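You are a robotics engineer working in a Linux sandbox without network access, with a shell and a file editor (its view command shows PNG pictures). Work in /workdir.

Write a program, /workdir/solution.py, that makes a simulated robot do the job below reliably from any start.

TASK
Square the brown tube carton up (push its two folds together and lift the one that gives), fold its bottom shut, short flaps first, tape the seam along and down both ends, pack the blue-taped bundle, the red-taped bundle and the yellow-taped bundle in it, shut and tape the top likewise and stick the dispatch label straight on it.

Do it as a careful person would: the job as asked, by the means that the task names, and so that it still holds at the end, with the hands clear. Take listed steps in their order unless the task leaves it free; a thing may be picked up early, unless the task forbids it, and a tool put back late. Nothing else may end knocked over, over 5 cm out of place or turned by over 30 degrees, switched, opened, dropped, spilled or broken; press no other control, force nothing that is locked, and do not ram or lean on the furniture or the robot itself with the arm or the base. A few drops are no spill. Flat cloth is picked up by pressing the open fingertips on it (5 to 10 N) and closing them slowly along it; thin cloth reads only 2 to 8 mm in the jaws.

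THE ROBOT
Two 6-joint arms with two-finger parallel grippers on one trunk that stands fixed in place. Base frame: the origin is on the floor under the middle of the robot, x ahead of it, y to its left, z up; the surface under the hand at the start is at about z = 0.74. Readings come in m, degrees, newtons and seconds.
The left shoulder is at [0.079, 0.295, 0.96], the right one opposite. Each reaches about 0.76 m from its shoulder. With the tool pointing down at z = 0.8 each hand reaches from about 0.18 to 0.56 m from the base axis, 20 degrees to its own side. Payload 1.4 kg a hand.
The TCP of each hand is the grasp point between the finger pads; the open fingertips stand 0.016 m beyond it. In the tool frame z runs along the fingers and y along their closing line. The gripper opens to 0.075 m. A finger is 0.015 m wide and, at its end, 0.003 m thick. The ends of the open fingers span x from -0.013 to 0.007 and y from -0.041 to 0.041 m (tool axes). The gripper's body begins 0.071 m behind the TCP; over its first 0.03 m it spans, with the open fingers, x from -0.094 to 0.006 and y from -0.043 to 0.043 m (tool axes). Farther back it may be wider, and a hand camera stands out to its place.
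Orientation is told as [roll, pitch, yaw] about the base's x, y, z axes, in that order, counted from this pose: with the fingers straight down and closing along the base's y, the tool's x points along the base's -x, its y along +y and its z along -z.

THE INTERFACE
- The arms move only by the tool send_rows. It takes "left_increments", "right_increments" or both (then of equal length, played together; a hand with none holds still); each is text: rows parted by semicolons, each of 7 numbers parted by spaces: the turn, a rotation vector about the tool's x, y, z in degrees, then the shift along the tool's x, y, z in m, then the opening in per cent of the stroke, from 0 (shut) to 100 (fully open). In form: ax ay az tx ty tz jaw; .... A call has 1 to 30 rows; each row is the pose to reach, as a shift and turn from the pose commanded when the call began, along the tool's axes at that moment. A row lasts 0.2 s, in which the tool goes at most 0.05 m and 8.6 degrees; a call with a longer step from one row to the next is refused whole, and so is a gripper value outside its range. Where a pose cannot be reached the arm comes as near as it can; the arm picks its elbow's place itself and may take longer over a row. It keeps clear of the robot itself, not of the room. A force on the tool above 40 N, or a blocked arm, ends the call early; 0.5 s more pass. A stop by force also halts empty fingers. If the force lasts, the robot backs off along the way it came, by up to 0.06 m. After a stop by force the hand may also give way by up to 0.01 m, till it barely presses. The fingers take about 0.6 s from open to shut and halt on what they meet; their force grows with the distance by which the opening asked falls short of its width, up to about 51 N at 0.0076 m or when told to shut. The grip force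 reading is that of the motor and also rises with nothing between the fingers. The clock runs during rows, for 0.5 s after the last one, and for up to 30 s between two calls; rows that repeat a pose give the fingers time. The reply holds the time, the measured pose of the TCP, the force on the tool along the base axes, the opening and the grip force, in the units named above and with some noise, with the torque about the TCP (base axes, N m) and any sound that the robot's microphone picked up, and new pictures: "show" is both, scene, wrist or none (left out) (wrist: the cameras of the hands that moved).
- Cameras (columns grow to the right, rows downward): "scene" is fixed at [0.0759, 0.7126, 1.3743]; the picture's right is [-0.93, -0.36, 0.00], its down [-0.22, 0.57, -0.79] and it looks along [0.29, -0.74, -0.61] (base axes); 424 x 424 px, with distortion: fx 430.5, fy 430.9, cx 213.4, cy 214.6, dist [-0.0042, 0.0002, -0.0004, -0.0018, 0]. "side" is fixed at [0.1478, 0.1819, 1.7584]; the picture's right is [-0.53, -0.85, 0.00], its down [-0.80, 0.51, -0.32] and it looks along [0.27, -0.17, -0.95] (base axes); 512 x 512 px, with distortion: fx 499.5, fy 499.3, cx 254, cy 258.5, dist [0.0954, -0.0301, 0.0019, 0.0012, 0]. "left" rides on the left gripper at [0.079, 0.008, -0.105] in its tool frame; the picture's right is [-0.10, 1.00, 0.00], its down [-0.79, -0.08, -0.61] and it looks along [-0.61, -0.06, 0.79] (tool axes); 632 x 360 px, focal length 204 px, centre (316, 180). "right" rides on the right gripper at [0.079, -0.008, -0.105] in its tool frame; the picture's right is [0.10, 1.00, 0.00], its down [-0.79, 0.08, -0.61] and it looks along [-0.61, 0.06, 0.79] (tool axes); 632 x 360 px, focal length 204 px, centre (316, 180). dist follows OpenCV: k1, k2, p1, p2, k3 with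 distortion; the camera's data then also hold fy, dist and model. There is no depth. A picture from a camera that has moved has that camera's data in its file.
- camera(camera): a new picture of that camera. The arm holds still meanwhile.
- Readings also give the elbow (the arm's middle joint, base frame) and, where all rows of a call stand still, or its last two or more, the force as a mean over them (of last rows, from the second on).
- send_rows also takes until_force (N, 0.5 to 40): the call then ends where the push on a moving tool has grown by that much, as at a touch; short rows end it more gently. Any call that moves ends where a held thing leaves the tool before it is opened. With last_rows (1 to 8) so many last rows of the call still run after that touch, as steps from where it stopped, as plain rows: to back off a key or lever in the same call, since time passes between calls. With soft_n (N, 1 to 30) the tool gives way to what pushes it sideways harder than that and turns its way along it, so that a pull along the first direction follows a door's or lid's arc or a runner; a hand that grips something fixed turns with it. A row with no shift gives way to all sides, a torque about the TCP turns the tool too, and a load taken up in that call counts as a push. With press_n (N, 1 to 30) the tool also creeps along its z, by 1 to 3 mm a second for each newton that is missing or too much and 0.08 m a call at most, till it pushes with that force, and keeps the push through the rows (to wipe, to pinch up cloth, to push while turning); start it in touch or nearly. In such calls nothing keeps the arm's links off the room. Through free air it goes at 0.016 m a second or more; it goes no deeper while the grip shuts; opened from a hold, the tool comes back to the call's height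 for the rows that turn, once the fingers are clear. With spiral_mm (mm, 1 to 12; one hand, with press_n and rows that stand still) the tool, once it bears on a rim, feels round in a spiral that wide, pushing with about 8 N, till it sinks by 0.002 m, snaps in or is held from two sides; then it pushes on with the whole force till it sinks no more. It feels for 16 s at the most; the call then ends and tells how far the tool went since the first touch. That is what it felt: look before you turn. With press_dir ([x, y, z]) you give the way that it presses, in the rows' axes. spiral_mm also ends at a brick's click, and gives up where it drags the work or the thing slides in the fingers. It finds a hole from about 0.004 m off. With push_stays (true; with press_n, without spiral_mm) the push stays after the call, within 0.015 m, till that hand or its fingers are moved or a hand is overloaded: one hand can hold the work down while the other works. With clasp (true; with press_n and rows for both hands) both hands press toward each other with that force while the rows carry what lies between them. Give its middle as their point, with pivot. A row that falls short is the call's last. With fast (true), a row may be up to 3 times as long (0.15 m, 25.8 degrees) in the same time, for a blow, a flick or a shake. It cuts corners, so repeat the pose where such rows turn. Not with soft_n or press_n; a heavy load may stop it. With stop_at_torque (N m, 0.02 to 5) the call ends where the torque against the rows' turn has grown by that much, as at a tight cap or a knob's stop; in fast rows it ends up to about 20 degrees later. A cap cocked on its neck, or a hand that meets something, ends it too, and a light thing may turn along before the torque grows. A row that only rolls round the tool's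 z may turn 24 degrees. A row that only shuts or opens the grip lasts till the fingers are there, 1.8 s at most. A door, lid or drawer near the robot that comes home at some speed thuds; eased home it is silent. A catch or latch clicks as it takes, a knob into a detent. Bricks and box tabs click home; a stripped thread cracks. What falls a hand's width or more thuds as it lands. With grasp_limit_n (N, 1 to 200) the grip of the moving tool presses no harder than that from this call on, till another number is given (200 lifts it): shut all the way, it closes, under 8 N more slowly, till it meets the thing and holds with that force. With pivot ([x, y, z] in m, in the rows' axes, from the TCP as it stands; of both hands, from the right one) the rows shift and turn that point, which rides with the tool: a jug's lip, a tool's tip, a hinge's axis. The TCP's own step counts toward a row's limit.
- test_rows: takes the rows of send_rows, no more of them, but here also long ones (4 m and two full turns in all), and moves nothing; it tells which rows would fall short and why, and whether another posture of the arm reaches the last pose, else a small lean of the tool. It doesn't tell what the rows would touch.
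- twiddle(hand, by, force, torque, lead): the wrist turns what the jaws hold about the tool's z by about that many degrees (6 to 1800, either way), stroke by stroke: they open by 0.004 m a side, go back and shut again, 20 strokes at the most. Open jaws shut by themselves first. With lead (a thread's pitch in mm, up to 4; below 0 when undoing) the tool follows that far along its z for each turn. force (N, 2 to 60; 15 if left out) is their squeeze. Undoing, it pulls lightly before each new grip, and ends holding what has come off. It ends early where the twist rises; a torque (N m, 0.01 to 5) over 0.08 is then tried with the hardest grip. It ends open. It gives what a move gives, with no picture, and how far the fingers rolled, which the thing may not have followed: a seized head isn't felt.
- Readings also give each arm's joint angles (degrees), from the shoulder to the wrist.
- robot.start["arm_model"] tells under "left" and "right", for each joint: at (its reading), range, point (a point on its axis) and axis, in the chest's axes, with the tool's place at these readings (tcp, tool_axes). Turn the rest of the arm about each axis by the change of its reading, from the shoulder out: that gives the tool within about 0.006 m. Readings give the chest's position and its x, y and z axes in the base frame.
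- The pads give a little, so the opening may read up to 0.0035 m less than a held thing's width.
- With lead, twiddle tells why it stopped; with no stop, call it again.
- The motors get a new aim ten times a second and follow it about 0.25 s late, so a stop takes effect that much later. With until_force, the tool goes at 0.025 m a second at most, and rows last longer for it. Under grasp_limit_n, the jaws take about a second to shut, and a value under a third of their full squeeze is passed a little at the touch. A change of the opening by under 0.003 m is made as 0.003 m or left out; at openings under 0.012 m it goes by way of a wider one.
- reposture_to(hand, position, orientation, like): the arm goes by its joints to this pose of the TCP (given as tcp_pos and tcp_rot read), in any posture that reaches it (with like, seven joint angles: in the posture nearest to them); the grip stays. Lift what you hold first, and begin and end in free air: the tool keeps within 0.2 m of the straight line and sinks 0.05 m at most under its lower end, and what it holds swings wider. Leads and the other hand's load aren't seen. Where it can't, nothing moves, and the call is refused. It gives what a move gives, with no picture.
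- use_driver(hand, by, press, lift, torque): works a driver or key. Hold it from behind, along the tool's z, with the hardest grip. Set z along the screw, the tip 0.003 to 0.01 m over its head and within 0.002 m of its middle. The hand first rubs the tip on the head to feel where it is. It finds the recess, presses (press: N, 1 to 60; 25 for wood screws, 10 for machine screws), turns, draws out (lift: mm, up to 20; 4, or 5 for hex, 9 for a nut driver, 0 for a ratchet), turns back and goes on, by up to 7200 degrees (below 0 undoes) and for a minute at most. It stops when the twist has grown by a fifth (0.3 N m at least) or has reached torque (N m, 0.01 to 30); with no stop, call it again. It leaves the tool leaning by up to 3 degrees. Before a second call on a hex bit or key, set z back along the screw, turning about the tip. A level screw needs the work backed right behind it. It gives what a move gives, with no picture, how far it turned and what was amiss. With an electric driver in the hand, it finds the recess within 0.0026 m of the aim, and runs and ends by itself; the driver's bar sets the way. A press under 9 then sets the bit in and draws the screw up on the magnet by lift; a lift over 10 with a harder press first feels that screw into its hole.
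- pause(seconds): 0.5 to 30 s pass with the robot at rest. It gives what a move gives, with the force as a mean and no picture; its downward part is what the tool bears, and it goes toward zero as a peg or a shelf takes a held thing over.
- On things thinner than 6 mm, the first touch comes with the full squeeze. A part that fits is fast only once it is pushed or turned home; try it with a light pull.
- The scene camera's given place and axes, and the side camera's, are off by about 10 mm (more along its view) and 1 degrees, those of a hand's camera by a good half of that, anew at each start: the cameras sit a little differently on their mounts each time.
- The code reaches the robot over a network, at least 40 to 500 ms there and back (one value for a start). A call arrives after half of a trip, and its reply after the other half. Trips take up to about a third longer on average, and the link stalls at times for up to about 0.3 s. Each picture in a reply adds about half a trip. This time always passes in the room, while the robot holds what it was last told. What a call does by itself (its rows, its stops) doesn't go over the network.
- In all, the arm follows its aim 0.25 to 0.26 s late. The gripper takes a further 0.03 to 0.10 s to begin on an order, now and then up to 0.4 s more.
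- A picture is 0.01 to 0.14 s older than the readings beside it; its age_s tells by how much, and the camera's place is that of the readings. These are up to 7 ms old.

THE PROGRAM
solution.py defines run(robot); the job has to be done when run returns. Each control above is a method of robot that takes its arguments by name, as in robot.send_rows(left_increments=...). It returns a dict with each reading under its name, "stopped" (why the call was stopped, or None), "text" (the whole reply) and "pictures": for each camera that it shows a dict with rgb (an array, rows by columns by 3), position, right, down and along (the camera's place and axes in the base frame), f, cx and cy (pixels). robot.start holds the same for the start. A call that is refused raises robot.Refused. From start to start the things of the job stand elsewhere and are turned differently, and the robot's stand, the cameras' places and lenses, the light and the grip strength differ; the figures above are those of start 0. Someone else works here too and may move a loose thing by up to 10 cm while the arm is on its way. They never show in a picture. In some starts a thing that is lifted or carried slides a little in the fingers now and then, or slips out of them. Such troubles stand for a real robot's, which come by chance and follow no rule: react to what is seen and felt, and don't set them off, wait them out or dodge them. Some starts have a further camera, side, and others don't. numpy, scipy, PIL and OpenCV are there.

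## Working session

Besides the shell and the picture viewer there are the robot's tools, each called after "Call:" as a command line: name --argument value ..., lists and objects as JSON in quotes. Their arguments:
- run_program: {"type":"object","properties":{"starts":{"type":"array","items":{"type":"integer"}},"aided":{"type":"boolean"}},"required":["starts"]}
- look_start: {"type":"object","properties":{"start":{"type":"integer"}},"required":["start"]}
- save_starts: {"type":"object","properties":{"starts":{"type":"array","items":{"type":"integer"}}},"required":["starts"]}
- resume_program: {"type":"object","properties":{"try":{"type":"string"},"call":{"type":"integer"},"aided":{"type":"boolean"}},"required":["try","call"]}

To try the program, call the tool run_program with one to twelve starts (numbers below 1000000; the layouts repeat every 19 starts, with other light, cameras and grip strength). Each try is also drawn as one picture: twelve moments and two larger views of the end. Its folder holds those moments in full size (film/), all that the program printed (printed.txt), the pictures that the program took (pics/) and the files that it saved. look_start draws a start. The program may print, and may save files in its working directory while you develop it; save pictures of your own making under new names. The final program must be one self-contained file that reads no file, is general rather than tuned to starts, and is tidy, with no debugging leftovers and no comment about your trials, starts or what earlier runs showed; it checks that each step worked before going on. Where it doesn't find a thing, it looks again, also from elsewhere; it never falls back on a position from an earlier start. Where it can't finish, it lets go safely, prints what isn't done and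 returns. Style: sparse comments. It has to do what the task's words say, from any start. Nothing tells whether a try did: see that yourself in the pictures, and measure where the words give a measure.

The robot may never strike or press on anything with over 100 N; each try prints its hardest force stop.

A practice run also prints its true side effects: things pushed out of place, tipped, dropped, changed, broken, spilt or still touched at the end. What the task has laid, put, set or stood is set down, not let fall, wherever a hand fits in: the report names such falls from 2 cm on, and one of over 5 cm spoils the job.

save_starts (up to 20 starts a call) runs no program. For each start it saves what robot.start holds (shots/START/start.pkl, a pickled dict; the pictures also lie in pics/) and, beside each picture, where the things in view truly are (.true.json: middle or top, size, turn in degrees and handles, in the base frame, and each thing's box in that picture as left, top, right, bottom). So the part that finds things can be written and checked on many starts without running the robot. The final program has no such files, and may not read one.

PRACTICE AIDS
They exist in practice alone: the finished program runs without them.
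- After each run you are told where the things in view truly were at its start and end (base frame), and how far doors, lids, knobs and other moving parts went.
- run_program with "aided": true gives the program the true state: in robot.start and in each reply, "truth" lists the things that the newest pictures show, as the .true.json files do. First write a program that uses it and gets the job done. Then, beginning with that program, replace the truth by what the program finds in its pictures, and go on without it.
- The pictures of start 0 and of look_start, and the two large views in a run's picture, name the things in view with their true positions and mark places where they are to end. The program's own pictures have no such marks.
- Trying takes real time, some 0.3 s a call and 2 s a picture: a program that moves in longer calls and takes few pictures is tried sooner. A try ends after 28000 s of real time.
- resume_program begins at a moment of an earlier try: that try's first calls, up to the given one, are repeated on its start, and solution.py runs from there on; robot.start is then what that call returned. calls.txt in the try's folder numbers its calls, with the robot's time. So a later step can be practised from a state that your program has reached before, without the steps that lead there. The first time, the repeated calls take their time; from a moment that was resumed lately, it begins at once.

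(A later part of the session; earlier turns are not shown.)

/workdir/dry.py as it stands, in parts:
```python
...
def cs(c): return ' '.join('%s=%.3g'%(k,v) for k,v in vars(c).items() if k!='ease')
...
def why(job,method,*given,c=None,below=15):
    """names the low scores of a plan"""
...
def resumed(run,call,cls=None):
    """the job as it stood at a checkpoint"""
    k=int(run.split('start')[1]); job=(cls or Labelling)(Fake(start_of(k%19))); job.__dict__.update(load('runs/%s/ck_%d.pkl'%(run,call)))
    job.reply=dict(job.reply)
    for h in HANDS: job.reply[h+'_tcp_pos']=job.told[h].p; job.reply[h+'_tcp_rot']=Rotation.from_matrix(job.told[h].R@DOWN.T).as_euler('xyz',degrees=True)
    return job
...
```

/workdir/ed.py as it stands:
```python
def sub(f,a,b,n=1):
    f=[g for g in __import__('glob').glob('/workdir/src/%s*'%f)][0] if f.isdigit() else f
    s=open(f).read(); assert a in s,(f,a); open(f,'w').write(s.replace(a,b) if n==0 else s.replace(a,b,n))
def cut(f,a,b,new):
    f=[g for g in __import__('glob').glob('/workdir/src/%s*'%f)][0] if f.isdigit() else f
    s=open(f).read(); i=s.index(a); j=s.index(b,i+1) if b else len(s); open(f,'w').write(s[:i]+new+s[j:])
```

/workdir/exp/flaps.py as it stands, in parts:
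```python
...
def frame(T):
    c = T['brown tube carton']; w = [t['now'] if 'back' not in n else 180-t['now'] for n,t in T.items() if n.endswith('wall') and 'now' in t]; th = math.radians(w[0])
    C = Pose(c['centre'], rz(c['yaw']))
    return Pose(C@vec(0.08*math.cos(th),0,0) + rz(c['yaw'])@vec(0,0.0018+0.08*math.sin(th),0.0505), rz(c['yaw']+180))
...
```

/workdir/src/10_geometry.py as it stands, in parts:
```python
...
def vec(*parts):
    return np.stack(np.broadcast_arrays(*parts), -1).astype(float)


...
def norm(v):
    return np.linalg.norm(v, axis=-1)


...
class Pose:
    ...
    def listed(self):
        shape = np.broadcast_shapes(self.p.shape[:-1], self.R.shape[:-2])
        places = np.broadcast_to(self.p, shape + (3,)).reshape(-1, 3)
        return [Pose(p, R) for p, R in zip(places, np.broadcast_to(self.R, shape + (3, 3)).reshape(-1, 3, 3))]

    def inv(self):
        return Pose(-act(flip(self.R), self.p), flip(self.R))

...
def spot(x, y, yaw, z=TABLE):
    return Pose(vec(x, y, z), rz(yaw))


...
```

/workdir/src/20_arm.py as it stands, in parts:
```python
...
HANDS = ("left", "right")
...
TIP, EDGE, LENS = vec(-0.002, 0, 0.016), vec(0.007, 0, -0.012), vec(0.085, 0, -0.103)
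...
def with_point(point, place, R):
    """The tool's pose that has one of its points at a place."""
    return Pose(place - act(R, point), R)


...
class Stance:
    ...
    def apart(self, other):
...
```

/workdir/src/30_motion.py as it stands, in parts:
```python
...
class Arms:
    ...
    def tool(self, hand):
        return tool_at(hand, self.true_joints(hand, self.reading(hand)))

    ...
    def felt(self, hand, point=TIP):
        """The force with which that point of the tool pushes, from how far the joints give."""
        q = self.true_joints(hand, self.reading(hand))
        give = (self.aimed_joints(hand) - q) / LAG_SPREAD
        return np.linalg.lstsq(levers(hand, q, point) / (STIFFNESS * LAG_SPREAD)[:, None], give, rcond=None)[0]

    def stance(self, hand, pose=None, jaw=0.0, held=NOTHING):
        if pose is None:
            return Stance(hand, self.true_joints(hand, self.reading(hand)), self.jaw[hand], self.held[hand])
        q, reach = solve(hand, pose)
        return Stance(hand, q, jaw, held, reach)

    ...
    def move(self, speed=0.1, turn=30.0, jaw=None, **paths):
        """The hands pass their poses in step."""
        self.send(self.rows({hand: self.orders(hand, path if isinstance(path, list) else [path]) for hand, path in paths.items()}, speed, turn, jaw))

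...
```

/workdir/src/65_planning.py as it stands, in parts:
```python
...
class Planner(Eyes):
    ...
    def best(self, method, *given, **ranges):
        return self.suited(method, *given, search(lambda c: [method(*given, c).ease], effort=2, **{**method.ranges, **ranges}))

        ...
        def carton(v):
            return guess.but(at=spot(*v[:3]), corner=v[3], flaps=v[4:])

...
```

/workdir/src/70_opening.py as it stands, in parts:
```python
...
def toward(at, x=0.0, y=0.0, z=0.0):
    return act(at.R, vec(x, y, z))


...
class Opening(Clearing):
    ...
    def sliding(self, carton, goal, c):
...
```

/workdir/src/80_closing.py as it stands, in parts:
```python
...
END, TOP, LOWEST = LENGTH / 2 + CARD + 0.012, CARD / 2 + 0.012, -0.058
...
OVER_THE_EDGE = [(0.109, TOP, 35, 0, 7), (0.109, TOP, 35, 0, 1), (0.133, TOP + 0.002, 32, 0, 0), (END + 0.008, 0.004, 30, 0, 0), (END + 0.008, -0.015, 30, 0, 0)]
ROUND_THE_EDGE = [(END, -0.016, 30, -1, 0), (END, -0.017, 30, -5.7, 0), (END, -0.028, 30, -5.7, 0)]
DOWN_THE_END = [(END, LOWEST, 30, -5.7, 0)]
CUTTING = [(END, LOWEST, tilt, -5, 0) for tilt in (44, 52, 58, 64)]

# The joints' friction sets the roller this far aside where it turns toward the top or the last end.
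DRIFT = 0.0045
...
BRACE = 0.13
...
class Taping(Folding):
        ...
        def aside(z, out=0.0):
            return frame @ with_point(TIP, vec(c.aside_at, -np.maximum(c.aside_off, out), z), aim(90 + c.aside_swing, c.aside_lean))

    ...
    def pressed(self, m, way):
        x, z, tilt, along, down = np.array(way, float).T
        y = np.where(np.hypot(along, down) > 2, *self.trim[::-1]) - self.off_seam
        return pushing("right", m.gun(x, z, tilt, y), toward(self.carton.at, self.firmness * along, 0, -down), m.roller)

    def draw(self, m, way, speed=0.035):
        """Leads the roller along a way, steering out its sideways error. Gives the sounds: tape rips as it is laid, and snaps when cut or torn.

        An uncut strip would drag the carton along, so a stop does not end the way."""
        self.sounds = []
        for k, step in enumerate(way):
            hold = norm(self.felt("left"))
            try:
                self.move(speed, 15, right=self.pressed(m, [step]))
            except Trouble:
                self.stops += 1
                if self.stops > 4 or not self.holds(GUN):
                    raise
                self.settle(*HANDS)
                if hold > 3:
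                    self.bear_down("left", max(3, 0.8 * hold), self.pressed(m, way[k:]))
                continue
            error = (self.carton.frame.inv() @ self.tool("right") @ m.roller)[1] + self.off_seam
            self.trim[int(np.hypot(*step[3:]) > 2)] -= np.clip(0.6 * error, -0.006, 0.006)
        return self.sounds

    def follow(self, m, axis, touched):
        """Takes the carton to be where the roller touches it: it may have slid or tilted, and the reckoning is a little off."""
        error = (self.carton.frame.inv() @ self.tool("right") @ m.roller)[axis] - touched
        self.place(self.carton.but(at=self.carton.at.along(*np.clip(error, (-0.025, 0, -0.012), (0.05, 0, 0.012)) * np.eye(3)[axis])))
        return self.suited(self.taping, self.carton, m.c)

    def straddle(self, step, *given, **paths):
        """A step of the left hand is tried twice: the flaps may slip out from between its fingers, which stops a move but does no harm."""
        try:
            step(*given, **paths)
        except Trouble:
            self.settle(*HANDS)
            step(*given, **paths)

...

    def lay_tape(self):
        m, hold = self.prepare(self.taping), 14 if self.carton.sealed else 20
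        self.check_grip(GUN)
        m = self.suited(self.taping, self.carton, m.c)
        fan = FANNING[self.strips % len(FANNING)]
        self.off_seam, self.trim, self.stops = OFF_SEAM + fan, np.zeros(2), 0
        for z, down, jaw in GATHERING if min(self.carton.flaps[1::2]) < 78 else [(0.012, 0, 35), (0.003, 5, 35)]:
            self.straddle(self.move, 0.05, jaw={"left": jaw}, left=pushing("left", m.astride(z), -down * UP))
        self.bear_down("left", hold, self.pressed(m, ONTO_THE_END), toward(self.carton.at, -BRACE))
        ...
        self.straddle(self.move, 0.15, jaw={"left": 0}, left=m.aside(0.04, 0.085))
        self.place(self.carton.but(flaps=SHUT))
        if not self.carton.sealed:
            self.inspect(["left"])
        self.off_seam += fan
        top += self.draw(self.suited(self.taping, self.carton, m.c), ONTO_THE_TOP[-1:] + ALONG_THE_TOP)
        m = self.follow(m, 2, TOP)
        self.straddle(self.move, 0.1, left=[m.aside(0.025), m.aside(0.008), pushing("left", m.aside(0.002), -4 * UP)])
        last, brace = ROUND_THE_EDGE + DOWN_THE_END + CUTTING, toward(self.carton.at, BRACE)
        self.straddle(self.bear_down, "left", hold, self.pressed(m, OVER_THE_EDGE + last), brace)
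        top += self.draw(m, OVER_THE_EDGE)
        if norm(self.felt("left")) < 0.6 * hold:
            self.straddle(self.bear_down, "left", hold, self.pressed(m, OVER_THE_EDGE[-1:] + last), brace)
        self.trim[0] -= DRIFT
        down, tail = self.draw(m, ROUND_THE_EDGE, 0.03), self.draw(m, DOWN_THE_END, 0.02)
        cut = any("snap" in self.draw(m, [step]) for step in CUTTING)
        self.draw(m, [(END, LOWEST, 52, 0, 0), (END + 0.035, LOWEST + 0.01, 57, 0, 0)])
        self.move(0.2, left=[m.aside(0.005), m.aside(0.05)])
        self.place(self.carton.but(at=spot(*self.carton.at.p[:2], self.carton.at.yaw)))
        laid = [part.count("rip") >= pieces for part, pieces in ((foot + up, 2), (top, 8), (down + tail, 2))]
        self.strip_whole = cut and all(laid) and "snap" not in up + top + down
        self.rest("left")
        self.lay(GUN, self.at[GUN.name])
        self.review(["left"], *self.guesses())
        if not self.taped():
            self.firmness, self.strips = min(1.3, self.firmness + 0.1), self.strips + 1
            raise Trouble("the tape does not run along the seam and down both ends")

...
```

```bash
cd /workdir && cat > e1.py <<'E'
from ed import *
sub('80','ROUND_THE_EDGE = [(END, -0.016, 30, -1, 0),','ROUND_THE_EDGE = [(END, -0.016, 30, -2, 0),')
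sub('80','''    def draw(self, m, way, speed=0.035):''','''    def roller(self, m):
        return self.carton.frame.inv() @ self.tool("right") @ m.roller

    def draw(self, m, way, speed=0.035):''')
sub('80','''error = (self.carton.frame.inv() @ self.tool("right") @ m.roller)[1] + self.off_seam''','''error = self.roller(m)[1] + self.off_seam''')
sub('80','''error = (self.carton.frame.inv() @ self.tool("right") @ m.roller)[axis] - touched''','''error = self.roller(m)[axis] - touched''')
cut('80','''        last, brace = ROUND_THE_EDGE''','''        self.move(0.2, left=[m.aside(0.005), m.aside(0.05)])''','''        self.straddle(self.bear_down, "left", hold, self.pressed(m, OVER_THE_EDGE + LAST_END), toward(self.carton.at, BRACE))
        top += self.draw(m, OVER_THE_EDGE)
        ended = self.end_strip(m, hold)
''')
sub('80','''        laid = [part.count("rip") >= pieces for part, pieces in ((foot + up, 2), (top, 8), (down + tail, 2))]
        self.strip_whole = cut and all(laid) and "snap" not in up + top + down
''','''        self.strip_whole = ended and (foot + up).count("rip") >= 2 and top.count("rip") >= 8 and "snap" not in up + top
''')
sub('80','''    def lay_tape(self):''','''    def end_strip(self, m, hold):
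        """Lays the tape down the last end and cuts it. Tells whether that has worked."""
        self.trim[0] -= DRIFT
        down = self.draw(m, ROUND_THE_EDGE[:1], 0.03)
        if norm(self.felt("left")) < 0.6 * hold:
            self.straddle(self.bear_down, "left", hold, self.pressed(m, LAST_END), toward(self.carton.at, BRACE))
        down += self.draw(m, ROUND_THE_EDGE[1:2], 0.03)
        if END - 0.022 < self.roller(m)[0] < END - 0.01:
            m = self.follow(m, 0, END - 0.01)
        down += self.draw(m, ROUND_THE_EDGE[2:], 0.03)
        tail, low = self.draw(m, DOWN_THE_END, 0.02), self.roller(m)[2] < -0.028
        cut = any("snap" in self.draw(m, [step]) for step in CUTTING)
        self.draw(m, [(END, LOWEST, 52, 0, 0), (END + 0.035, LOWEST + 0.01, 57, 0, 0)])
        return low and cut and (down + tail).count("rip") >= 2 and "snap" not in down

    def lay_tape(self):''')
sub('80','''for tilt in (44, 52, 58, 64)]
''','''for tilt in (44, 52, 58, 64)]
LAST_END = ROUND_THE_EDGE + DOWN_THE_END + CUTTING
''')
E
python3 e1.py && cat > q3.py <<'E'
from dry import *
job=resumed('155_start181',372); job.tipping=True
goal=spot(0.327,-0.095,180)
c=SimpleNamespace(left_along=-0.00758,left_yaw=-75.9,left_lean=17,right_along=0.00328,right_yaw=29.9,right_lean=17.1)
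print(why(job,job.sliding,job.carton,goal,c=c,below=40))
m=job.best(job.sliding,job.carton,goal); print(m.ease,cs(m.c)); print(why(job,job.sliding,job.carton,goal,c=m.c,below=40))
for h in HANDS: print(np.round(1000*(m.tips[h]@TIP)).reshape(-1,3)[-1])
a=job.stance('left',with_point(TIP,vec(0.237,-0.107,0.9687),job.sliding(job.carton,goal,c).tips['left'].listed()[-1].R)); b=job.stance('right',with_point(TIP,vec(0.417,-0.116,0.9735),job.sliding(job.carton,goal,c).tips['right'].listed()[-1].R)); print(a.apart(b))
E
./py q3.py 2>&1 | tail; sed -n '/def lay_tape/,/def taped/p' src/80_closing.py
```

```text
sliding -9 1:apart@5=-9 2:room-leaflet@0=10 2:room-trunk@0=20 2:room-label@0=31
9.316998484618122 left_along=-0.0208 left_yaw=-55.1 left_lean=16.3 right_along=0.015 right_yaw=14.2 right_lean=20.9
sliding 9 2:room-leaflet@0=10 1:apart@5=16 2:room-trunk@0=20 1:Lq4@5=21
[237. -98. 924.]
[ 417. -122.  924.]
-4.533409
    def lay_tape(self):
        m, hold = self.prepare(self.taping), 14 if self.carton.sealed else 20
        self.check_grip(GUN)
        m = self.suited(self.taping, self.carton, m.c)
        fan = FANNING[self.strips % len(FANNING)]
        self.off_seam, self.trim, self.stops = OFF_SEAM + fan, np.zeros(2), 0
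        for z, down, jaw in GATHERING if min(self.carton.flaps[1::2]) < 78 else [(0.012, 0, 35), (0.003, 5, 35)]:
            self.straddle(self.move, 0.05, jaw={"left": jaw}, left=pushing("left", m.astride(z), -down * UP))
        self.bear_down("left", hold, self.pressed(m, ONTO_THE_END), toward(self.carton.at, -BRACE))
        if (self.carton.frame.inv() @ self.tool("left") @ TIP)[2] > 0.011:
            raise Trouble("the long flaps are not down")
        foot, up = self.start_strip(m), self.draw(m, UP_THE_END, 0.02)
        m = self.follow(m, 0, -END)
        top = self.draw(m, ABOVE_THE_TOP[:1])
        m = self.follow(m, 0, -END)
        self.straddle(self.bear_down, "left", 12, self.pressed(m, ABOVE_THE_TOP + ONTO_THE_TOP))
        top += self.draw(m, ABOVE_THE_TOP[1:])
        self.trim -= DRIFT
        top += self.draw(m, ONTO_THE_TOP)
        self.straddle(self.move, 0.1, left=[m.astride(0.01), m.astride(0.035).along(z=-0.012)])
        self.straddle(self.move, 0.15, jaw={"left": 0}, left=m.aside(0.04, 0.085))
        self.place(self.carton.but(flaps=SHUT))
        if not self.carton.sealed:
            self.inspect(["left"])
        self.off_seam += fan
        top += self.draw(self.suited(self.taping, self.carton, m.c), ONTO_THE_TOP[-1:] + ALONG_THE_TOP)
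        m = self.follow(m, 2, TOP)
        self.straddle(self.move, 0.1, left=[m.aside(0.025), m.aside(0.008), pushing("left", m.aside(0.002), -4 * UP)])
        self.straddle(self.bear_down, "left", hold, self.pressed(m, OVER_THE_EDGE + LAST_END), toward(self.carton.at, BRACE))
        top += self.draw(m, OVER_THE_EDGE)
        ended = self.end_strip(m, hold)
        self.move(0.2, left=[m.aside(0.005), m.aside(0.05)])
        self.place(self.carton.but(at=spot(*self.carton.at.p[:2], self.carton.at.yaw)))
        self.strip_whole = ended and (foot + up).count("rip") >= 2 and top.count("rip") >= 8 and "snap" not in up + top
        self.rest("left")
        self.lay(GUN, self.at[GUN.name])
        self.review(["left"], *self.guesses())
        if not self.taped():
            self.firmness, self.strips = min(1.3, self.firmness + 0.1), self.strips + 1
            raise Trouble("the tape does not run along the seam and down both ends")

    def taped(self):
```

```bash
cd /workdir && cp -r src old/src_159 && python3 go.py 'ALL'
```

```text
(no output)
```

Call:
run_program --starts '[162,181,133,190,193,198,199,200,201,202,203,204]' --aided true

```text
start 162: the program ran to its end; ended at 1392 s after 769 calls; force stops 0; side effects: none; picture: runs/159_start162/film.png
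truly, at the start (base frame, m): brown tube carton middle [0.321, -0.119, 0.742], turned -99.0 degrees; blue-taped bundle middle [0.36, 0.103, 0.758], turned -88.0 degrees; brown tube carton inside top [0.277, -0.112, 0.823], turned -99.0 degrees; red-taped bundle middle [0.38, 0.165, 0.758], turned -90.0 degrees; yellow-taped bundle middle [0.323, 0.317, 0.758], turned -22.0 degrees; dispatch label middle [0.517, -0.321, 0.815], turned -99.0 degrees; brown tube carton left wall middle [0.328, -0.08, 0.748], turned to 2.0 degrees (shut 90.0, open 0.0); brown tube carton front bottom flap middle [0.231, -0.105, 0.742], turned to 0.0 degrees (shut 90.0, open 0.0); brown tube carton left bottom flap middle [0.241, -0.066, 0.748], turned to 0.0 degrees (shut 90.0, open 0.0); brown tube carton front top flap middle [0.412, -0.134, 0.742], turned to 0.0 degrees (shut 90.0, open 0.0); brown tube carton left top flap middle [0.414, -0.094, 0.748], turned to 0.0 degrees (shut 90.0, open 0.0); brown tube carton back wall middle [0.296, -0.277, 0.751], turned to 178.0 degrees (shut 90.0, open 0.0); brown tube carton back bottom flap middle [0.206, -0.263, 0.751], turned to 0.0 degrees (shut 90.0, open 0.0); brown tube carton back top flap middle [0.386, -0.292, 0.751], turned to 0.0 degrees (shut 90.0, open 0.0); leaflet middle [0.61, -0.017, 0.873], turned -92.0 degrees; label feeder middle [0.542, -0.325, 0.777], turned -99.0 degrees
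truly, at the end (base frame, m): brown tube carton middle [0.274, 0.052, 0.792], turned 102.0 degrees; dispatch label middle [0.313, 0.065, 0.845], turned 14.0 degrees; blue tape gun middle [0.342, -0.498, 0.769], turned 5.0 degrees; brown tube carton right wall middle [0.328, 0.189, 0.792], turned to 89.9 degrees (shut 90.0, open 0.0); brown tube carton right top flap middle [0.337, 0.149, 0.839], turned to 89.9 degrees (shut 90.0, open 0.0); label feeder middle [0.542, -0.325, 0.777], turned -99.0 degrees; brown tube carton front top flap middle [0.314, 0.061, 0.843], turned to 90.2 degrees (shut 90.0, open 0.0); brown tube carton back top flap middle [0.394, 0.078, 0.843], turned to 90.1 degrees (shut 90.0, open 0.0); brown tube carton back wall middle [0.434, 0.087, 0.792], turned to 90.1 degrees (shut 90.0, open 0.0); ball bearing middle [-0.005, 0.55, 0.744], turned 180.0 degrees; brown tube carton left wall middle [0.38, -0.049, 0.792], turned to 89.9 degrees (shut 90.0, open 0.0); brown tube carton left top flap middle [0.371, -0.01, 0.839], turned to 89.9 degrees (shut 90.0, open 0.0)
truly, parts that move: brown tube carton left wall turns from 90 (shut) to 0 (open) degrees: 2 at the start, 2 to 121.1 on the way, 89.9 at the end; brown tube carton front bottom flap turns from 90 (shut) to 0 (open) degrees: 0 at the start, -0.1 to 90.3 on the way, 90 at the end; brown tube carton left bottom flap turns from 90 (shut) to 0 (open) degrees: 0 at the start, -1 to 132.8 on the way, 89.7 at the end; brown tube carton front top flap turns from 90 (shut) to 0 (open) degrees: 0 at the start, -6.5 to 90.3 on the way, 90.2 at the end; brown tube carton left top flap turns from 90 (shut) to 0 (open) degrees: 0 at the start, -1.7 to 108.2 on the way, 89.9 at the end; brown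 tube carton back wall turns from 90 (shut) to 0 (open) degrees: 178 at the start, 58.9 to 178 on the way, 90.1 at the end; brown tube carton back bottom flap turns from 90 (shut) to 0 (open) degrees: 0 at the start, -12.9 to 90.3 on the way, 90 at the end; brown tube carton back top flap turns from 90 (shut) to 0 (open) degrees: 0 at the start, -0.4 to 90.3 on the way, 90.1 at the end

start 181: the program ran to its end; ended at 1526 s after 884 calls; force stops 0; side effects: none; picture: runs/159_start181/film.png
truly, at the start (base frame, m): brown tube carton middle [0.321, -0.119, 0.742], turned -99.0 degrees; blue-taped bundle middle [0.36, 0.103, 0.758], turned -88.0 degrees; brown tube carton inside top [0.277, -0.112, 0.823], turned -99.0 degrees; red-taped bundle middle [0.38, 0.165, 0.758], turned -90.0 degrees; yellow-taped bundle middle [0.323, 0.317, 0.758], turned -22.0 degrees; dispatch label middle [0.517, -0.321, 0.815], turned -99.0 degrees; brown tube carton left bottom flap middle [0.241, -0.066, 0.748], turned to 0.0 degrees (shut 90.0, open 0.0); brown tube carton front bottom flap middle [0.231, -0.105, 0.742], turned to 0.0 degrees (shut 90.0, open 0.0); brown tube carton left wall middle [0.328, -0.08, 0.748], turned to 2.0 degrees (shut 90.0, open 0.0); brown tube carton back bottom flap middle [0.206, -0.263, 0.751], turned to 0.0 degrees (shut 90.0, open 0.0); brown tube carton left top flap middle [0.414, -0.094, 0.748], turned to 0.0 degrees (shut 90.0, open 0.0); brown tube carton back wall middle [0.296, -0.277, 0.751], turned to 178.0 degrees (shut 90.0, open 0.0); brown tube carton front top flap middle [0.412, -0.134, 0.742], turned to 0.0 degrees (shut 90.0, open 0.0); leaflet middle [0.61, -0.017, 0.873], turned -92.0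 degrees; brown tube carton right wall middle [0.29, -0.317, 0.745], turned to 2.0 degrees (shut 90.0, open 0.0); brown tube carton back top flap middle [0.386, -0.292, 0.751], turned to 0.0 degrees (shut 90.0, open 0.0)
truly, at the end (base frame, m): brown tube carton middle [0.279, 0.052, 0.792], turned 105.0 degrees; dispatch label middle [0.318, 0.061, 0.845], turned 16.0 degrees; blue tape gun middle [0.342, -0.495, 0.769], turned 6.0 degrees; brown tube carton right wall middle [0.327, 0.191, 0.792], turned to 89.8 degrees (shut 90.0, open 0.0); brown tube carton right top flap middle [0.338, 0.152, 0.839], turned to 89.9 degrees (shut 90.0, open 0.0); label feeder middle [0.542, -0.325, 0.777], turned -99.0 degrees; brown tube carton back top flap middle [0.398, 0.084, 0.843], turned to 90.2 degrees (shut 90.0, open 0.0); brown tube carton front top flap middle [0.319, 0.063, 0.843], turned to 90.2 degrees (shut 90.0, open 0.0); ball bearing middle [-0.005, 0.48, 0.744], turned 180.0 degrees; ball bearing middle [-0.005, 0.55, 0.744], turned 180.0 degrees; brown tube carton left wall middle [0.39, -0.044, 0.792], turned to 89.8 degrees (shut 90.0, open 0.0); brown tube carton left top flap middle [0.379, -0.005, 0.839], turned to 89.9 degrees (shut 90.0, open 0.0); fibre vane middle [-0.078, 0.462, 0.755], turned 0.0 degrees
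truly, parts that move: brown tube carton left bottom flap turns from 90 (shut) to 0 (open) degrees: 0 at the start, -1.5 to 131.7 on the way, 89.7 at the end; brown tube carton front bottom flap turns from 90 (shut) to 0 (open) degrees: 0 at the start, -0.2 to 90.3 on the way, 90 at the end; brown tube carton left wall turns from 90 (shut) to 0 (open) degrees: 2 at the start, 2 to 121.8 on the way, 89.8 at the end; brown tube carton back bottom flap turns from 90 (shut) to 0 (open) degrees: 0 at the start, -12.6 to 90.3 on the way, 90 at the end; brown tube carton left top flap turns from 90 (shut) to 0 (open) degrees: 0 at the start, -1.5 to 104.2 on the way, 89.9 at the end; brown tube carton back wall turns from 90 (shut) to 0 (open) degrees: 178 at the start, 58.2 to 178 on the way, 90.2 at the end; brown tube carton front top flap turns from 90 (shut) to 0 (open) degrees: 0 at the start, -15.1 to 90.3 on the way, 90.2 at the end; brown tube carton right wall turns from 90 (shut) to 0 (open) degrees: 2 at the start, 2 to 121.8 on the way, 89.8 at the end

start 133: the program ran to its end; ended at 1975 s after 1023 calls; force stops 1, the hardest at 40 N; side effects: none; picture: runs/159_start133/film.png
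truly, at the start (base frame, m): brown tube carton middle [0.345, -0.054, 0.742], turned -101.0 degrees; blue-taped bundle middle [0.341, 0.131, 0.758], turned -95.0 degrees; brown tube carton inside top [0.301, -0.046, 0.823], turned -101.0 degrees; red-taped bundle middle [0.407, 0.256, 0.758], turned -101.0 degrees; yellow-taped bundle middle [0.415, 0.342, 0.758], turned 91.0 degrees; dispatch label middle [0.518, -0.234, 0.815], turned -88.0 degrees; brown tube carton front bottom flap middle [0.255, -0.037, 0.742], turned to 0.0 degrees (shut 90.0, open 0.0); brown tube carton left bottom flap middle [0.267, 0.002, 0.748], turned to 0.0 degrees (shut 90.0, open 0.0); brown tube carton left wall middle [0.352, -0.015, 0.748], turned to 2.0 degrees (shut 90.0, open 0.0); brown tube carton back bottom flap middle [0.225, -0.194, 0.751], turned to 0.0 degrees (shut 90.0, open 0.0); brown tube carton back wall middle [0.315, -0.211, 0.751], turned to 178.0 degrees (shut 90.0, open 0.0); brown tube carton left top flap middle [0.438, -0.031, 0.748], turned to 0.0 degrees (shut 90.0, open 0.0); brown tube carton front top flap middle [0.434, -0.071, 0.742], turned to 0.0 degrees (shut 90.0, open 0.0); brown tube carton back top flap middle [0.404, -0.228, 0.751], turned to 0.0 degrees (shut 90.0, open 0.0); leaflet middle [0.652, 0.084, 0.873], turned -92.0 degrees; label feeder middle [0.543, -0.233, 0.777], turned -88.0 degrees
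truly, at the end (base frame, m): brown tube carton middle [0.347, -0.099, 0.792], turned 141.0 degrees; dispatch label middle [0.372, -0.065, 0.845], turned -130.0 degrees; blue tape gun middle [0.347, -0.448, 0.769], turned 5.0 degrees; brown tube carton front top flap middle [0.372, -0.067, 0.843], turned to 90.1 degrees (shut 90.0, open 0.0); ball bearing middle [-0.005, 0.53, 0.744], turned 180.0 degrees; label feeder middle [0.544, -0.233, 0.777], turned -88.0 degrees; brown tube carton left top flap middle [0.461, -0.087, 0.839], turned to 89.8 degrees (shut 90.0, open 0.0); brown tube carton left wall middle [0.493, -0.112, 0.792], turned to 89.8 degrees (shut 90.0, open 0.0); fibre vane middle [-0.078, 0.512, 0.755], turned 0.0 degrees; brown tube carton right wall middle [0.304, 0.042, 0.792], turned to 89.8 degrees (shut 90.0, open 0.0); brown tube carton right top flap middle [0.336, 0.016, 0.839], turned to 89.8 degrees (shut 90.0, open 0.0); fibre vane middle [-0.078, 0.546, 0.755], turned 0.0 degrees; brown tube carton front bottom flap middle [0.372, -0.067, 0.742], turned to 90.0 degrees (shut 90.0, open 0.0)
truly, parts that move: brown tube carton front bottom flap turns from 90 (shut) to 0 (open) degrees: 0 at the start, -12.1 to 90.3 on the way, 90 at the end; brown tube carton left bottom flap turns from 90 (shut) to 0 (open) degrees: 0 at the start, -0.3 to 125.2 on the way, 89.7 at the end; brown tube carton left wall turns from 90 (shut) to 0 (open) degrees: 2 at the start, 2 to 118.3 on the way, 89.8 at the end; brown tube carton back bottom flap turns from 90 (shut) to 0 (open) degrees: 0 at the start, -14.5 to 90.3 on the way, 90 at the end; brown tube carton back wall turns from 90 (shut) to 0 (open) degrees: 178 at the start, 61.7 to 178 on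 the way, 90.2 at the end; brown tube carton left top flap turns from 90 (shut) to 0 (open) degrees: 0 at the start, -1.4 to 99 on the way, 89.8 at the end; brown tube carton front top flap turns from 90 (shut) to 0 (open) degrees: 0 at the start, -17 to 90.3 on the way, 90.1 at the end; brown tube carton back top flap turns from 90 (shut) to 0 (open) degrees: 0 at the start, -12.6 to 90.3 on the way, 90.1 at the end

start 190: the program ran to its end; ended at 1341 s after 818 calls; force stops 0; side effects: none; picture: runs/159_start190/film.png
truly, at the start (base frame, m): brown tube carton middle [0.345, -0.054, 0.742], turned -101.0 degrees; blue-taped bundle middle [0.341, 0.131, 0.758], turned -95.0 degrees; brown tube carton inside top [0.301, -0.046, 0.823], turned -101.0 degrees; red-taped bundle middle [0.407, 0.256, 0.758], turned -101.0 degrees; yellow-taped bundle middle [0.415, 0.342, 0.758], turned 91.0 degrees; dispatch label middle [0.518, -0.234, 0.815], turned -88.0 degrees; brown tube carton front bottom flap middle [0.255, -0.037, 0.742], turned to 0.0 degrees (shut 90.0, open 0.0); brown tube carton left bottom flap middle [0.267, 0.002, 0.748], turned to 0.0 degrees (shut 90.0, open 0.0); brown tube carton back bottom flap middle [0.225, -0.194, 0.751], turned to 0.0 degrees (shut 90.0, open 0.0); brown tube carton left wall middle [0.352, -0.015, 0.748], turned to 2.0 degrees (shut 90.0, open 0.0); brown tube carton back wall middle [0.315, -0.211, 0.751], turned to 178.0 degrees (shut 90.0, open 0.0); brown tube carton front top flap middle [0.434, -0.071, 0.742], turned to 0.0 degrees (shut 90.0, open 0.0); brown tube carton left top flap middle [0.438, -0.031, 0.748], turned to 0.0 degrees (shut 90.0, open 0.0); brown tube carton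 back top flap middle [0.404, -0.228, 0.751], turned to 0.0 degrees (shut 90.0, open 0.0); label feeder middle [0.543, -0.233, 0.777], turned -88.0 degrees; leaflet middle [0.652, 0.084, 0.873], turned -92.0 degrees
truly, at the end (base frame, m): brown tube carton middle [0.34, -0.091, 0.792], turned 140.0 degrees; dispatch label middle [0.368, -0.063, 0.845], turned -130.0 degrees; blue tape gun middle [0.343, -0.446, 0.769], turned 6.0 degrees; brown tube carton front top flap middle [0.366, -0.06, 0.843], turned to 90.1 degrees (shut 90.0, open 0.0); label feeder middle [0.544, -0.233, 0.777], turned -88.0 degrees; brown tube carton left top flap middle [0.455, -0.081, 0.839], turned to 89.8 degrees (shut 90.0, open 0.0); brown tube carton left wall middle [0.486, -0.107, 0.792], turned to 89.9 degrees (shut 90.0, open 0.0); ball bearing middle [-0.005, 0.6, 0.744], turned 180.0 degrees; brown tube carton right wall middle [0.299, 0.05, 0.792], turned to 89.9 degrees (shut 90.0, open 0.0); brown tube carton right top flap middle [0.33, 0.023, 0.839], turned to 89.8 degrees (shut 90.0, open 0.0); brown tube carton front bottom flap middle [0.366, -0.06, 0.742], turned to 90.0 degrees (shut 90.0, open 0.0); brown tube carton back top flap middle [0.419, 0.003, 0.843], turned to 90.1 degrees (shut 90.0, open 0.0)
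truly, parts that move: brown tube carton front bottom flap turns from 90 (shut) to 0 (open) degrees: 0 at the start, -1.4 to 90.3 on the way, 90 at the end; brown tube carton left bottom flap turns from 90 (shut) to 0 (open) degrees: 0 at the start, -0.2 to 132.8 on the way, 89.7 at the end; brown tube carton back bottom flap turns from 90 (shut) to 0 (open) degrees: 0 at the start, -13.6 to 90.3 on the way, 90 at the end; brown tube carton left wall turns from 90 (shut) to 0 (open) degrees: 2 at the start, 2 to 120.4 on the way, 89.9 at the end; brown tube carton back wall turns from 90 (shut) to 0 (open) degrees: 178 at the start, 59.6 to 178 on the way, 90.1 at the end; brown tube carton front top flap turns from 90 (shut) to 0 (open) degrees: 0 at the start, -16.7 to 90.3 on the way, 90.1 at the end; brown tube carton left top flap turns from 90 (shut) to 0 (open) degrees: 0 at the start, -1.4 to 99.9 on the way, 89.8 at the end; brown tube carton back top flap turns from 90 (shut) to 0 (open) degrees: 0 at the start, -12.9 to 90.3 on the way, 90.1 at the end

start 193: the program ran to its end; ended at 1387 s after 807 calls; force stops 0; side effects: none; picture: runs/159_start193/film.png
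truly, at the start (base frame, m): brown tube carton middle [0.482, 0.205, 0.742], turned -42.0 degrees; blue-taped bundle middle [0.378, 0.347, 0.758], turned -43.0 degrees; brown tube carton inside top [0.452, 0.172, 0.823], turned -42.0 degrees; red-taped bundle middle [0.323, 0.437, 0.758], turned -38.0 degrees; yellow-taped bundle middle [0.235, 0.526, 0.758], turned -31.0 degrees; dispatch label middle [0.759, 0.217, 0.815], turned -45.0 degrees; brown tube carton left bottom flap middle [0.393, 0.168, 0.748], turned to 0.0 degrees (shut 90.0, open 0.0); brown tube carton front bottom flap middle [0.42, 0.138, 0.742], turned to 0.0 degrees (shut 90.0, open 0.0); brown tube carton left wall middle [0.452, 0.232, 0.748], turned to 2.0 degrees (shut 90.0, open 0.0); brown tube carton left top flap middle [0.511, 0.297, 0.748], turned to 0.0 degrees (shut 90.0, open 0.0); brown tube carton back bottom flap middle [0.538, 0.03, 0.751], turned to 0.0 degrees (shut 90.0, open 0.0); brown tube carton front top flap middle [0.543, 0.273, 0.742], turned to 0.0 degrees (shut 90.0, open 0.0); brown tube carton right bottom flap middle [0.571, 0.006, 0.745], turned to -0.0 degrees (shut 90.0, open 0.0); leaflet middle [0.601, 0.538, 0.873], turned -47.0 degrees; brown tube carton back wall middle [0.6, 0.097, 0.751], turned to 178.0 degrees (shut 90.0, open 0.0); brown tube carton right wall middle [0.63, 0.07, 0.745], turned to 2.0 degrees (shut 90.0, open 0.0)
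truly, at the end (base frame, m): brown tube carton middle [0.437, 0.04, 0.792], turned 170.0 degrees; dispatch label middle [0.448, 0.082, 0.845], turned -100.0 degrees; brown tube carton right top flap middle [0.37, 0.135, 0.839], turned to 89.9 degrees (shut 90.0, open 0.0); brown tube carton right wall middle [0.33, 0.142, 0.792], turned to 89.7 degrees (shut 90.0, open 0.0); brown tube carton back top flap middle [0.457, 0.161, 0.843], turned to 90.1 degrees (shut 90.0, open 0.0); brown tube carton back wall middle [0.464, 0.201, 0.792], turned to 90.3 degrees (shut 90.0, open 0.0); leaflet middle [0.601, 0.538, 0.873], turned -47.0 degrees; brown tube carton front top flap middle [0.444, 0.08, 0.843], turned to 90.2 degrees (shut 90.0, open 0.0); brown tube carton left top flap middle [0.53, 0.107, 0.839], turned to 89.9 degrees (shut 90.0, open 0.0); brown tube carton front bottom flap middle [0.444, 0.08, 0.742], turned to 90.0 degrees (shut 90.0, open 0.0)
truly, parts that move: brown tube carton left bottom flap turns from 90 (shut) to 0 (open) degrees: 0 at the start, -1.5 to 134.8 on the way, 89.7 at the end; brown tube carton front bottom flap turns from 90 (shut) to 0 (open) degrees: 0 at the start, -0.9 to 90.3 on the way, 90 at the end; brown tube carton left wall turns from 90 (shut) to 0 (open) degrees: 2 at the start, 2 to 120.7 on the way, 89.7 at the end; brown tube carton left top flap turns from 90 (shut) to 0 (open) degrees: 0 at the start, -5.5 to 103.1 on the way, 89.9 at the end; brown tube carton back bottom flap turns from 90 (shut) to 0 (open) degrees: 0 at the start, -6.6 to 90.3 on the way, 90 at the end; brown tube carton front top flap turns from 90 (shut) to 0 (open) degrees: 0 at the start, -4.9 to 90.3 on the way, 90.2 at the end; brown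 tube carton right bottom flap turns from 90 (shut) to 0 (open) degrees: -0 at the start, -1 to 106.1 on the way, 89.7 at the end; brown tube carton back wall turns from 90 (shut) to 0 (open) degrees: 178 at the start, 59.3 to 178 on the way, 90.3 at the end

start 198: the program ran to its end; ended at 1536 s after 842 calls; force stops 0; side effects: none; picture: runs/159_start198/film.png
truly, at the start (base frame, m): brown tube carton middle [0.302, 0.017, 0.742], turned -69.0 degrees; blue-taped bundle middle [0.514, 0.013, 0.758], turned 179.0 degrees; brown tube carton inside top [0.26, 0.001, 0.823], turned -69.0 degrees; red-taped bundle middle [0.318, 0.242, 0.758], turned -58.0 degrees; yellow-taped bundle middle [0.358, 0.366, 0.758], turned -95.0 degrees; dispatch label middle [0.572, -0.189, 0.815], turned -111.0 degrees; brown tube carton front bottom flap middle [0.217, -0.016, 0.742], turned to 0.0 degrees (shut 90.0, open 0.0); brown tube carton left bottom flap middle [0.206, 0.023, 0.748], turned to 0.0 degrees (shut 90.0, open 0.0); brown tube carton left wall middle [0.287, 0.055, 0.748], turned to 2.0 degrees (shut 90.0, open 0.0); brown tube carton back bottom flap middle [0.275, -0.165, 0.751], turned to 0.0 degrees (shut 90.0, open 0.0); brown tube carton back wall middle [0.36, -0.131, 0.751], turned to 178.0 degrees (shut 90.0, open 0.0); brown tube carton front top flap middle [0.387, 0.051, 0.742], turned to 0.0 degrees (shut 90.0, open 0.0); brown tube carton left top flap middle [0.369, 0.087, 0.748], turned to 0.0 degrees (shut 90.0, open 0.0); brown tube carton back top flap middle [0.445, -0.098, 0.751], turned to 0.0 degrees (shut 90.0, open 0.0); blue tape gun middle [0.343, -0.398, 0.769], turned 5.0 degrees; label feeder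 middle [0.596, -0.199, 0.777], turned -111.0 degrees
truly, at the end (base frame, m): brown tube carton middle [0.374, -0.075, 0.792], turned 146.0 degrees; dispatch label middle [0.395, -0.033, 0.845], turned -124.0 degrees; blue tape gun middle [0.343, -0.398, 0.769], turned 5.0 degrees; brown tube carton right wall middle [0.319, 0.062, 0.792], turned to 89.8 degrees (shut 90.0, open 0.0); brown tube carton right top flap middle [0.352, 0.039, 0.839], turned to 89.8 degrees (shut 90.0, open 0.0); brown tube carton front top flap middle [0.397, -0.041, 0.843], turned to 90.1 degrees (shut 90.0, open 0.0); brown tube carton back top flap middle [0.442, 0.027, 0.843], turned to 90.1 degrees (shut 90.0, open 0.0); ball bearing middle [-0.005, 0.58, 0.744], turned 180.0 degrees; brown tube carton back wall middle [0.465, 0.061, 0.792], turned to 90.2 degrees (shut 90.0, open 0.0); brown tube carton left top flap middle [0.487, -0.052, 0.839], turned to 89.8 degrees (shut 90.0, open 0.0); label feeder middle [0.596, -0.198, 0.777], turned -111.0 degrees
truly, parts that move: brown tube carton front bottom flap turns from 90 (shut) to 0 (open) degrees: 0 at the start, -1.5 to 90.3 on the way, 90 at the end; brown tube carton left bottom flap turns from 90 (shut) to 0 (open) degrees: 0 at the start, -0.7 to 130.3 on the way, 89.7 at the end; brown tube carton left wall turns from 90 (shut) to 0 (open) degrees: 2 at the start, 2 to 117.7 on the way, 89.8 at the end; brown tube carton back bottom flap turns from 90 (shut) to 0 (open) degrees: 0 at the start, -13 to 90.3 on the way, 90 at the end; brown tube carton back wall turns from 90 (shut) to 0 (open) degrees: 178 at the start, 62.3 to 178 on the way, 90.2 at the end; brown tube carton front top flap turns from 90 (shut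) to 0 (open) degrees: 0 at the start, -5.6 to 90.3 on the way, 90.1 at the end; brown tube carton left top flap turns from 90 (shut) to 0 (open) degrees: 0 at the start, -1.4 to 103.8 on the way, 89.8 at the end; brown tube carton back top flap turns from 90 (shut) to 0 (open) degrees: 0 at the start, -2.5 to 90.3 on the way, 90.1 at the end

start 199: the program ran to its end; ended at 1300 s after 703 calls; force stops 0; side effects: tube carton left top is still touched; tube carton back top is still touched; tube carton right top is still touched; tc bundle1 was dropped, not set down; red-taped bundle was let fall 12 cm into its place; picture: runs/159_start199/film.png
truly, at the start (base frame, m): brown tube carton middle [0.253, -0.202, 0.742], turned -90.0 degrees; blue-taped bundle middle [0.388, -0.02, 0.758], turned -97.0 degrees; brown tube carton inside top [0.208, -0.202, 0.823], turned -90.0 degrees; red-taped bundle middle [0.38, 0.065, 0.758], turned -90.0 degrees; yellow-taped bundle middle [0.444, 0.207, 0.758], turned 140.0 degrees; dispatch label middle [0.524, -0.435, 0.815], turned -92.0 degrees; brown tube carton back wall middle [0.252, -0.362, 0.751], turned to 178.0 degrees (shut 90.0, open 0.0); brown tube carton back top flap middle [0.343, -0.362, 0.751], turned to 0.0 degrees (shut 90.0, open 0.0); brown tube carton front top flap middle [0.344, -0.203, 0.742], turned to 0.0 degrees (shut 90.0, open 0.0); brown tube carton left wall middle [0.253, -0.162, 0.748], turned to 2.0 degrees (shut 90.0, open 0.0); brown tube carton back bottom flap middle [0.161, -0.362, 0.751], turned to 0.0 degrees (shut 90.0, open 0.0); brown tube carton left top flap middle [0.34, -0.162, 0.748], turned to 0.0 degrees (shut 90.0, open 0.0); brown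 tube carton front bottom flap middle [0.161, -0.202, 0.742], turned to 0.0 degrees (shut 90.0, open 0.0); brown tube carton left bottom flap middle [0.165, -0.162, 0.748], turned to 0.0 degrees (shut 90.0, open 0.0); label feeder middle [0.55, -0.436, 0.777], turned -92.0 degrees; blue tape gun middle [0.343, -0.598, 0.769], turned 5.0 degrees
truly, at the end (base frame, m): brown tube carton middle [0.289, 0.001, 0.792], turned 116.0 degrees; blue-taped bundle middle [0.327, 0.013, 0.765], turned -154.0 degrees; brown tube carton inside top [0.362, 0.037, 0.748], turned 116.0 degrees; red-taped bundle middle [0.362, 0.034, 0.765], turned -155.0 degrees; yellow-taped bundle middle [0.41, 0.058, 0.765], turned -153.0 degrees; dispatch label middle [0.524, -0.435, 0.815], turned -92.0 degrees; brown tube carton right wall middle [0.31, 0.144, 0.792], turned to 92.3 degrees (shut 90.0, open 0.0); brown tube carton right bottom flap middle [0.326, 0.106, 0.745], turned to 89.7 degrees (shut 90.0, open 0.0); brown tube carton front bottom flap middle [0.325, 0.019, 0.742], turned to 90.0 degrees (shut 90.0, open 0.0); brown tube carton right top flap middle [0.314, 0.134, 0.878], turned to 15.3 degrees (shut 90.0, open 0.0); brown tube carton back top flap middle [0.446, 0.071, 0.883], turned to -11.7 degrees (shut 90.0, open 0.0); brown tube carton back bottom flap middle [0.402, 0.049, 0.742], turned to 90.0 degrees (shut 90.0, open 0.0); brown tube carton back wall middle [0.438, 0.067, 0.792], turned to 87.7 degrees (shut 90.0, open 0.0); brown tube carton front top flap middle [0.284, -0.001, 0.883], turned to -7.4 degrees (shut 90.0, open 0.0); brown tube carton left top flap middle [0.401, -0.039, 0.831], turned to 102.1 degrees (shut 90.0, open 0.0); brown tube carton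 left bottom flap middle [0.401, -0.038, 0.745], turned to 89.7 degrees (shut 90.0, open 0.0)
truly, parts that move: brown tube carton back wall turns from 90 (shut) to 0 (open) degrees: 178 at the start, 53.6 to 178 on the way, 87.7 at the end; brown tube carton back top flap turns from 90 (shut) to 0 (open) degrees: 0 at the start, -13.2 to 7.7 on the way, -11.7 at the end; brown tube carton front top flap turns from 90 (shut) to 0 (open) degrees: 0 at the start, -15.8 to 5.7 on the way, -7.4 at the end; brown tube carton left wall turns from 90 (shut) to 0 (open) degrees: 2 at the start, 2 to 126.4 on the way, 92.3 at the end; brown tube carton back bottom flap turns from 90 (shut) to 0 (open) degrees: 0 at the start, -14 to 90.3 on the way, 90 at the end; brown tube carton left top flap turns from 90 (shut) to 0 (open) degrees: 0 at the start, -1.9 to 104.9 on the way, 102.1 at the end; brown tube carton front bottom flap turns from 90 (shut) to 0 (open) degrees: 0 at the start, -0.2 to 90.3 on the way, 90 at the end; brown tube carton left bottom flap turns from 90 (shut) to 0 (open) degrees: 0 at the start, -1.9 to 132.6 on the way, 89.7 at the end
TROUBLE close the flap is not in the fingers

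start 200: the program ran to its end; ended at 1404 s after 758 calls; force stops 0; side effects: none; picture: runs/159_start200/film.png
truly, at the start (base frame, m): brown tube carton middle [0.321, -0.119, 0.742], turned -99.0 degrees; blue-taped bundle middle [0.36, 0.103, 0.758], turned -88.0 degrees; brown tube carton inside top [0.277, -0.112, 0.823], turned -99.0 degrees; red-taped bundle middle [0.38, 0.165, 0.758], turned -90.0 degrees; yellow-taped bundle middle [0.323, 0.317, 0.758], turned -22.0 degrees; dispatch label middle [0.517, -0.321, 0.815], turned -99.0 degrees; brown tube carton front top flap middle [0.412, -0.134, 0.742], turned to 0.0 degrees (shut 90.0, open 0.0); brown tube carton left top flap middle [0.414, -0.094, 0.748], turned to 0.0 degrees (shut 90.0, open 0.0); brown tube carton left wall middle [0.328, -0.08, 0.748], turned to 2.0 degrees (shut 90.0, open 0.0); brown tube carton back wall middle [0.296, -0.277, 0.751], turned to 178.0 degrees (shut 90.0, open 0.0); brown tube carton back top flap middle [0.386, -0.292, 0.751], turned to 0.0 degrees (shut 90.0, open 0.0); brown tube carton front bottom flap middle [0.231, -0.105, 0.742], turned to 0.0 degrees (shut 90.0, open 0.0); brown tube carton left bottom flap middle [0.241, -0.066, 0.748], turned to 0.0 degrees (shut 90.0, open 0.0); brown tube carton back bottom flap middle [0.206, -0.263, 0.751], turned to 0.0 degrees (shut 90.0, open 0.0); label feeder middle [0.542, -0.325, 0.777], turned -99.0 degrees; leaflet middle [0.61, -0.017, 0.873], turned -92.0 degrees
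truly, at the end (base frame, m): brown tube carton middle [0.263, 0.057, 0.792], turned 101.0 degrees; dispatch label middle [0.302, 0.071, 0.845], turned 11.0 degrees; blue tape gun middle [0.342, -0.497, 0.769], turned 6.0 degrees; brown tube carton right wall middle [0.32, 0.192, 0.792], turned to 89.8 degrees (shut 90.0, open 0.0); brown tube carton right top flap middle [0.328, 0.152, 0.839], turned to 89.9 degrees (shut 90.0, open 0.0); label feeder middle [0.542, -0.325, 0.777], turned -99.0 degrees; brown tube carton front top flap middle [0.303, 0.064, 0.843], turned to 90.2 degrees (shut 90.0, open 0.0); brown tube carton back top flap middle [0.383, 0.08, 0.843], turned to 90.1 degrees (shut 90.0, open 0.0); brown tube carton back wall middle [0.423, 0.088, 0.792], turned to 90.2 degrees (shut 90.0, open 0.0); ball bearing middle [-0.005, 0.55, 0.744], turned 180.0 degrees; brown tube carton left wall middle [0.366, -0.047, 0.792], turned to 89.8 degrees (shut 90.0, open 0.0); brown tube carton left top flap middle [0.359, -0.007, 0.839], turned to 89.9 degrees (shut 90.0, open 0.0)
truly, parts that move: brown tube carton front top flap turns from 90 (shut) to 0 (open) degrees: 0 at the start, -5 to 90.3 on the way, 90.2 at the end; brown tube carton left top flap turns from 90 (shut) to 0 (open) degrees: 0 at the start, -1.5 to 105.7 on the way, 89.9 at the end; brown tube carton left wall turns from 90 (shut) to 0 (open) degrees: 2 at the start, 2 to 121.8 on the way, 89.8 at the end; brown tube carton back wall turns from 90 (shut) to 0 (open) degrees: 178 at the start, 58.2 to 178 on the way, 90.2 at the end; brown tube carton back top flap turns from 90 (shut) to 0 (open) degrees: 0 at the start, -0.5 to 90.3 on the way, 90.1 at the end; brown tube carton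 front bottom flap turns from 90 (shut) to 0 (open) degrees: 0 at the start, -0.7 to 90.3 on the way, 90 at the end; brown tube carton left bottom flap turns from 90 (shut) to 0 (open) degrees: 0 at the start, -1.6 to 134.8 on the way, 89.7 at the end; brown tube carton back bottom flap turns from 90 (shut) to 0 (open) degrees: 0 at the start, -14.5 to 90.3 on the way, 90 at the end

start 201: the program ran to its end; ended at 1651 s after 904 calls; force stops 0; side effects: none; picture: runs/159_start201/film.png
truly, at the start (base frame, m): brown tube carton middle [0.424, 0.156, 0.742], turned -45.0 degrees; blue-taped bundle middle [0.343, 0.336, 0.758], turned -46.0 degrees; brown tube carton inside top [0.393, 0.124, 0.823], turned -45.0 degrees; red-taped bundle middle [0.293, 0.385, 0.758], turned -45.0 degrees; yellow-taped bundle middle [0.22, 0.469, 0.758], turned 139.0 degrees; dispatch label middle [0.732, 0.166, 0.815], turned -45.0 degrees; brown tube carton left bottom flap middle [0.334, 0.122, 0.748], turned to 0.0 degrees (shut 90.0, open 0.0); brown tube carton front bottom flap middle [0.36, 0.091, 0.742], turned to 0.0 degrees (shut 90.0, open 0.0); brown tube carton left wall middle [0.396, 0.184, 0.748], turned to 2.0 degrees (shut 90.0, open 0.0); brown tube carton back bottom flap middle [0.473, -0.022, 0.751], turned to 0.0 degrees (shut 90.0, open 0.0); brown tube carton left top flap middle [0.458, 0.246, 0.748], turned to 0.0 degrees (shut 90.0, open 0.0); brown tube carton back wall middle [0.537, 0.043, 0.751], turned to 178.0 degrees (shut 90.0, open 0.0); brown tube carton front top flap middle [0.489, 0.22, 0.742], turned to 0.0 degrees (shut 90.0, open 0.0); brown tube carton right wall middle [0.566, 0.014, 0.745], turned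 to 2.0 degrees (shut 90.0, open 0.0); leaflet middle [0.611, 0.483, 0.873], turned -45.0 degrees; brown tube carton back top flap middle [0.602, 0.107, 0.751], turned to 0.0 degrees (shut 90.0, open 0.0)
truly, at the end (base frame, m): brown tube carton middle [0.341, 0.041, 0.792], turned 138.0 degrees; dispatch label middle [0.378, 0.069, 0.845], turned -131.0 degrees; brown tube carton right top flap middle [0.335, 0.156, 0.839], turned to 89.9 degrees (shut 90.0, open 0.0); brown tube carton right wall middle [0.305, 0.183, 0.792], turned to 89.9 degrees (shut 90.0, open 0.0); brown tube carton back top flap middle [0.423, 0.133, 0.843], turned to 90.1 degrees (shut 90.0, open 0.0); brown tube carton back wall middle [0.45, 0.163, 0.792], turned to 90.1 degrees (shut 90.0, open 0.0); brown tube carton front top flap middle [0.368, 0.071, 0.843], turned to 90.1 degrees (shut 90.0, open 0.0); leaflet middle [0.614, 0.486, 0.873], turned -46.0 degrees; brown tube carton left top flap middle [0.456, 0.048, 0.839], turned to 89.9 degrees (shut 90.0, open 0.0); brown tube carton front bottom flap middle [0.368, 0.071, 0.742], turned to 90.0 degrees (shut 90.0, open 0.0)
truly, parts that move: brown tube carton left bottom flap turns from 90 (shut) to 0 (open) degrees: 0 at the start, -1.5 to 130.2 on the way, 89.7 at the end; brown tube carton front bottom flap turns from 90 (shut) to 0 (open) degrees: 0 at the start, -0.8 to 90.3 on the way, 90 at the end; brown tube carton left wall turns from 90 (shut) to 0 (open) degrees: 2 at the start, 2 to 118.3 on the way, 89.8 at the end; brown tube carton back bottom flap turns from 90 (shut) to 0 (open) degrees: 0 at the start, -5.8 to 90.3 on the way, 90 at the end; brown tube carton left top flap turns from 90 (shut) to 0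 (open) degrees: 0 at the start, -1.8 to 102.7 on the way, 89.9 at the end; brown tube carton back wall turns from 90 (shut) to 0 (open) degrees: 178 at the start, 61.7 to 178 on the way, 90.1 at the end; brown tube carton front top flap turns from 90 (shut) to 0 (open) degrees: 0 at the start, -16 to 90.3 on the way, 90.1 at the end; brown tube carton right wall turns from 90 (shut) to 0 (open) degrees: 2 at the start, 2 to 118.3 on the way, 89.9 at the end

start 202: the program ran to its end; ended at 1275 s after 727 calls; force stops 0; side effects: none; picture: runs/159_start202/film.png
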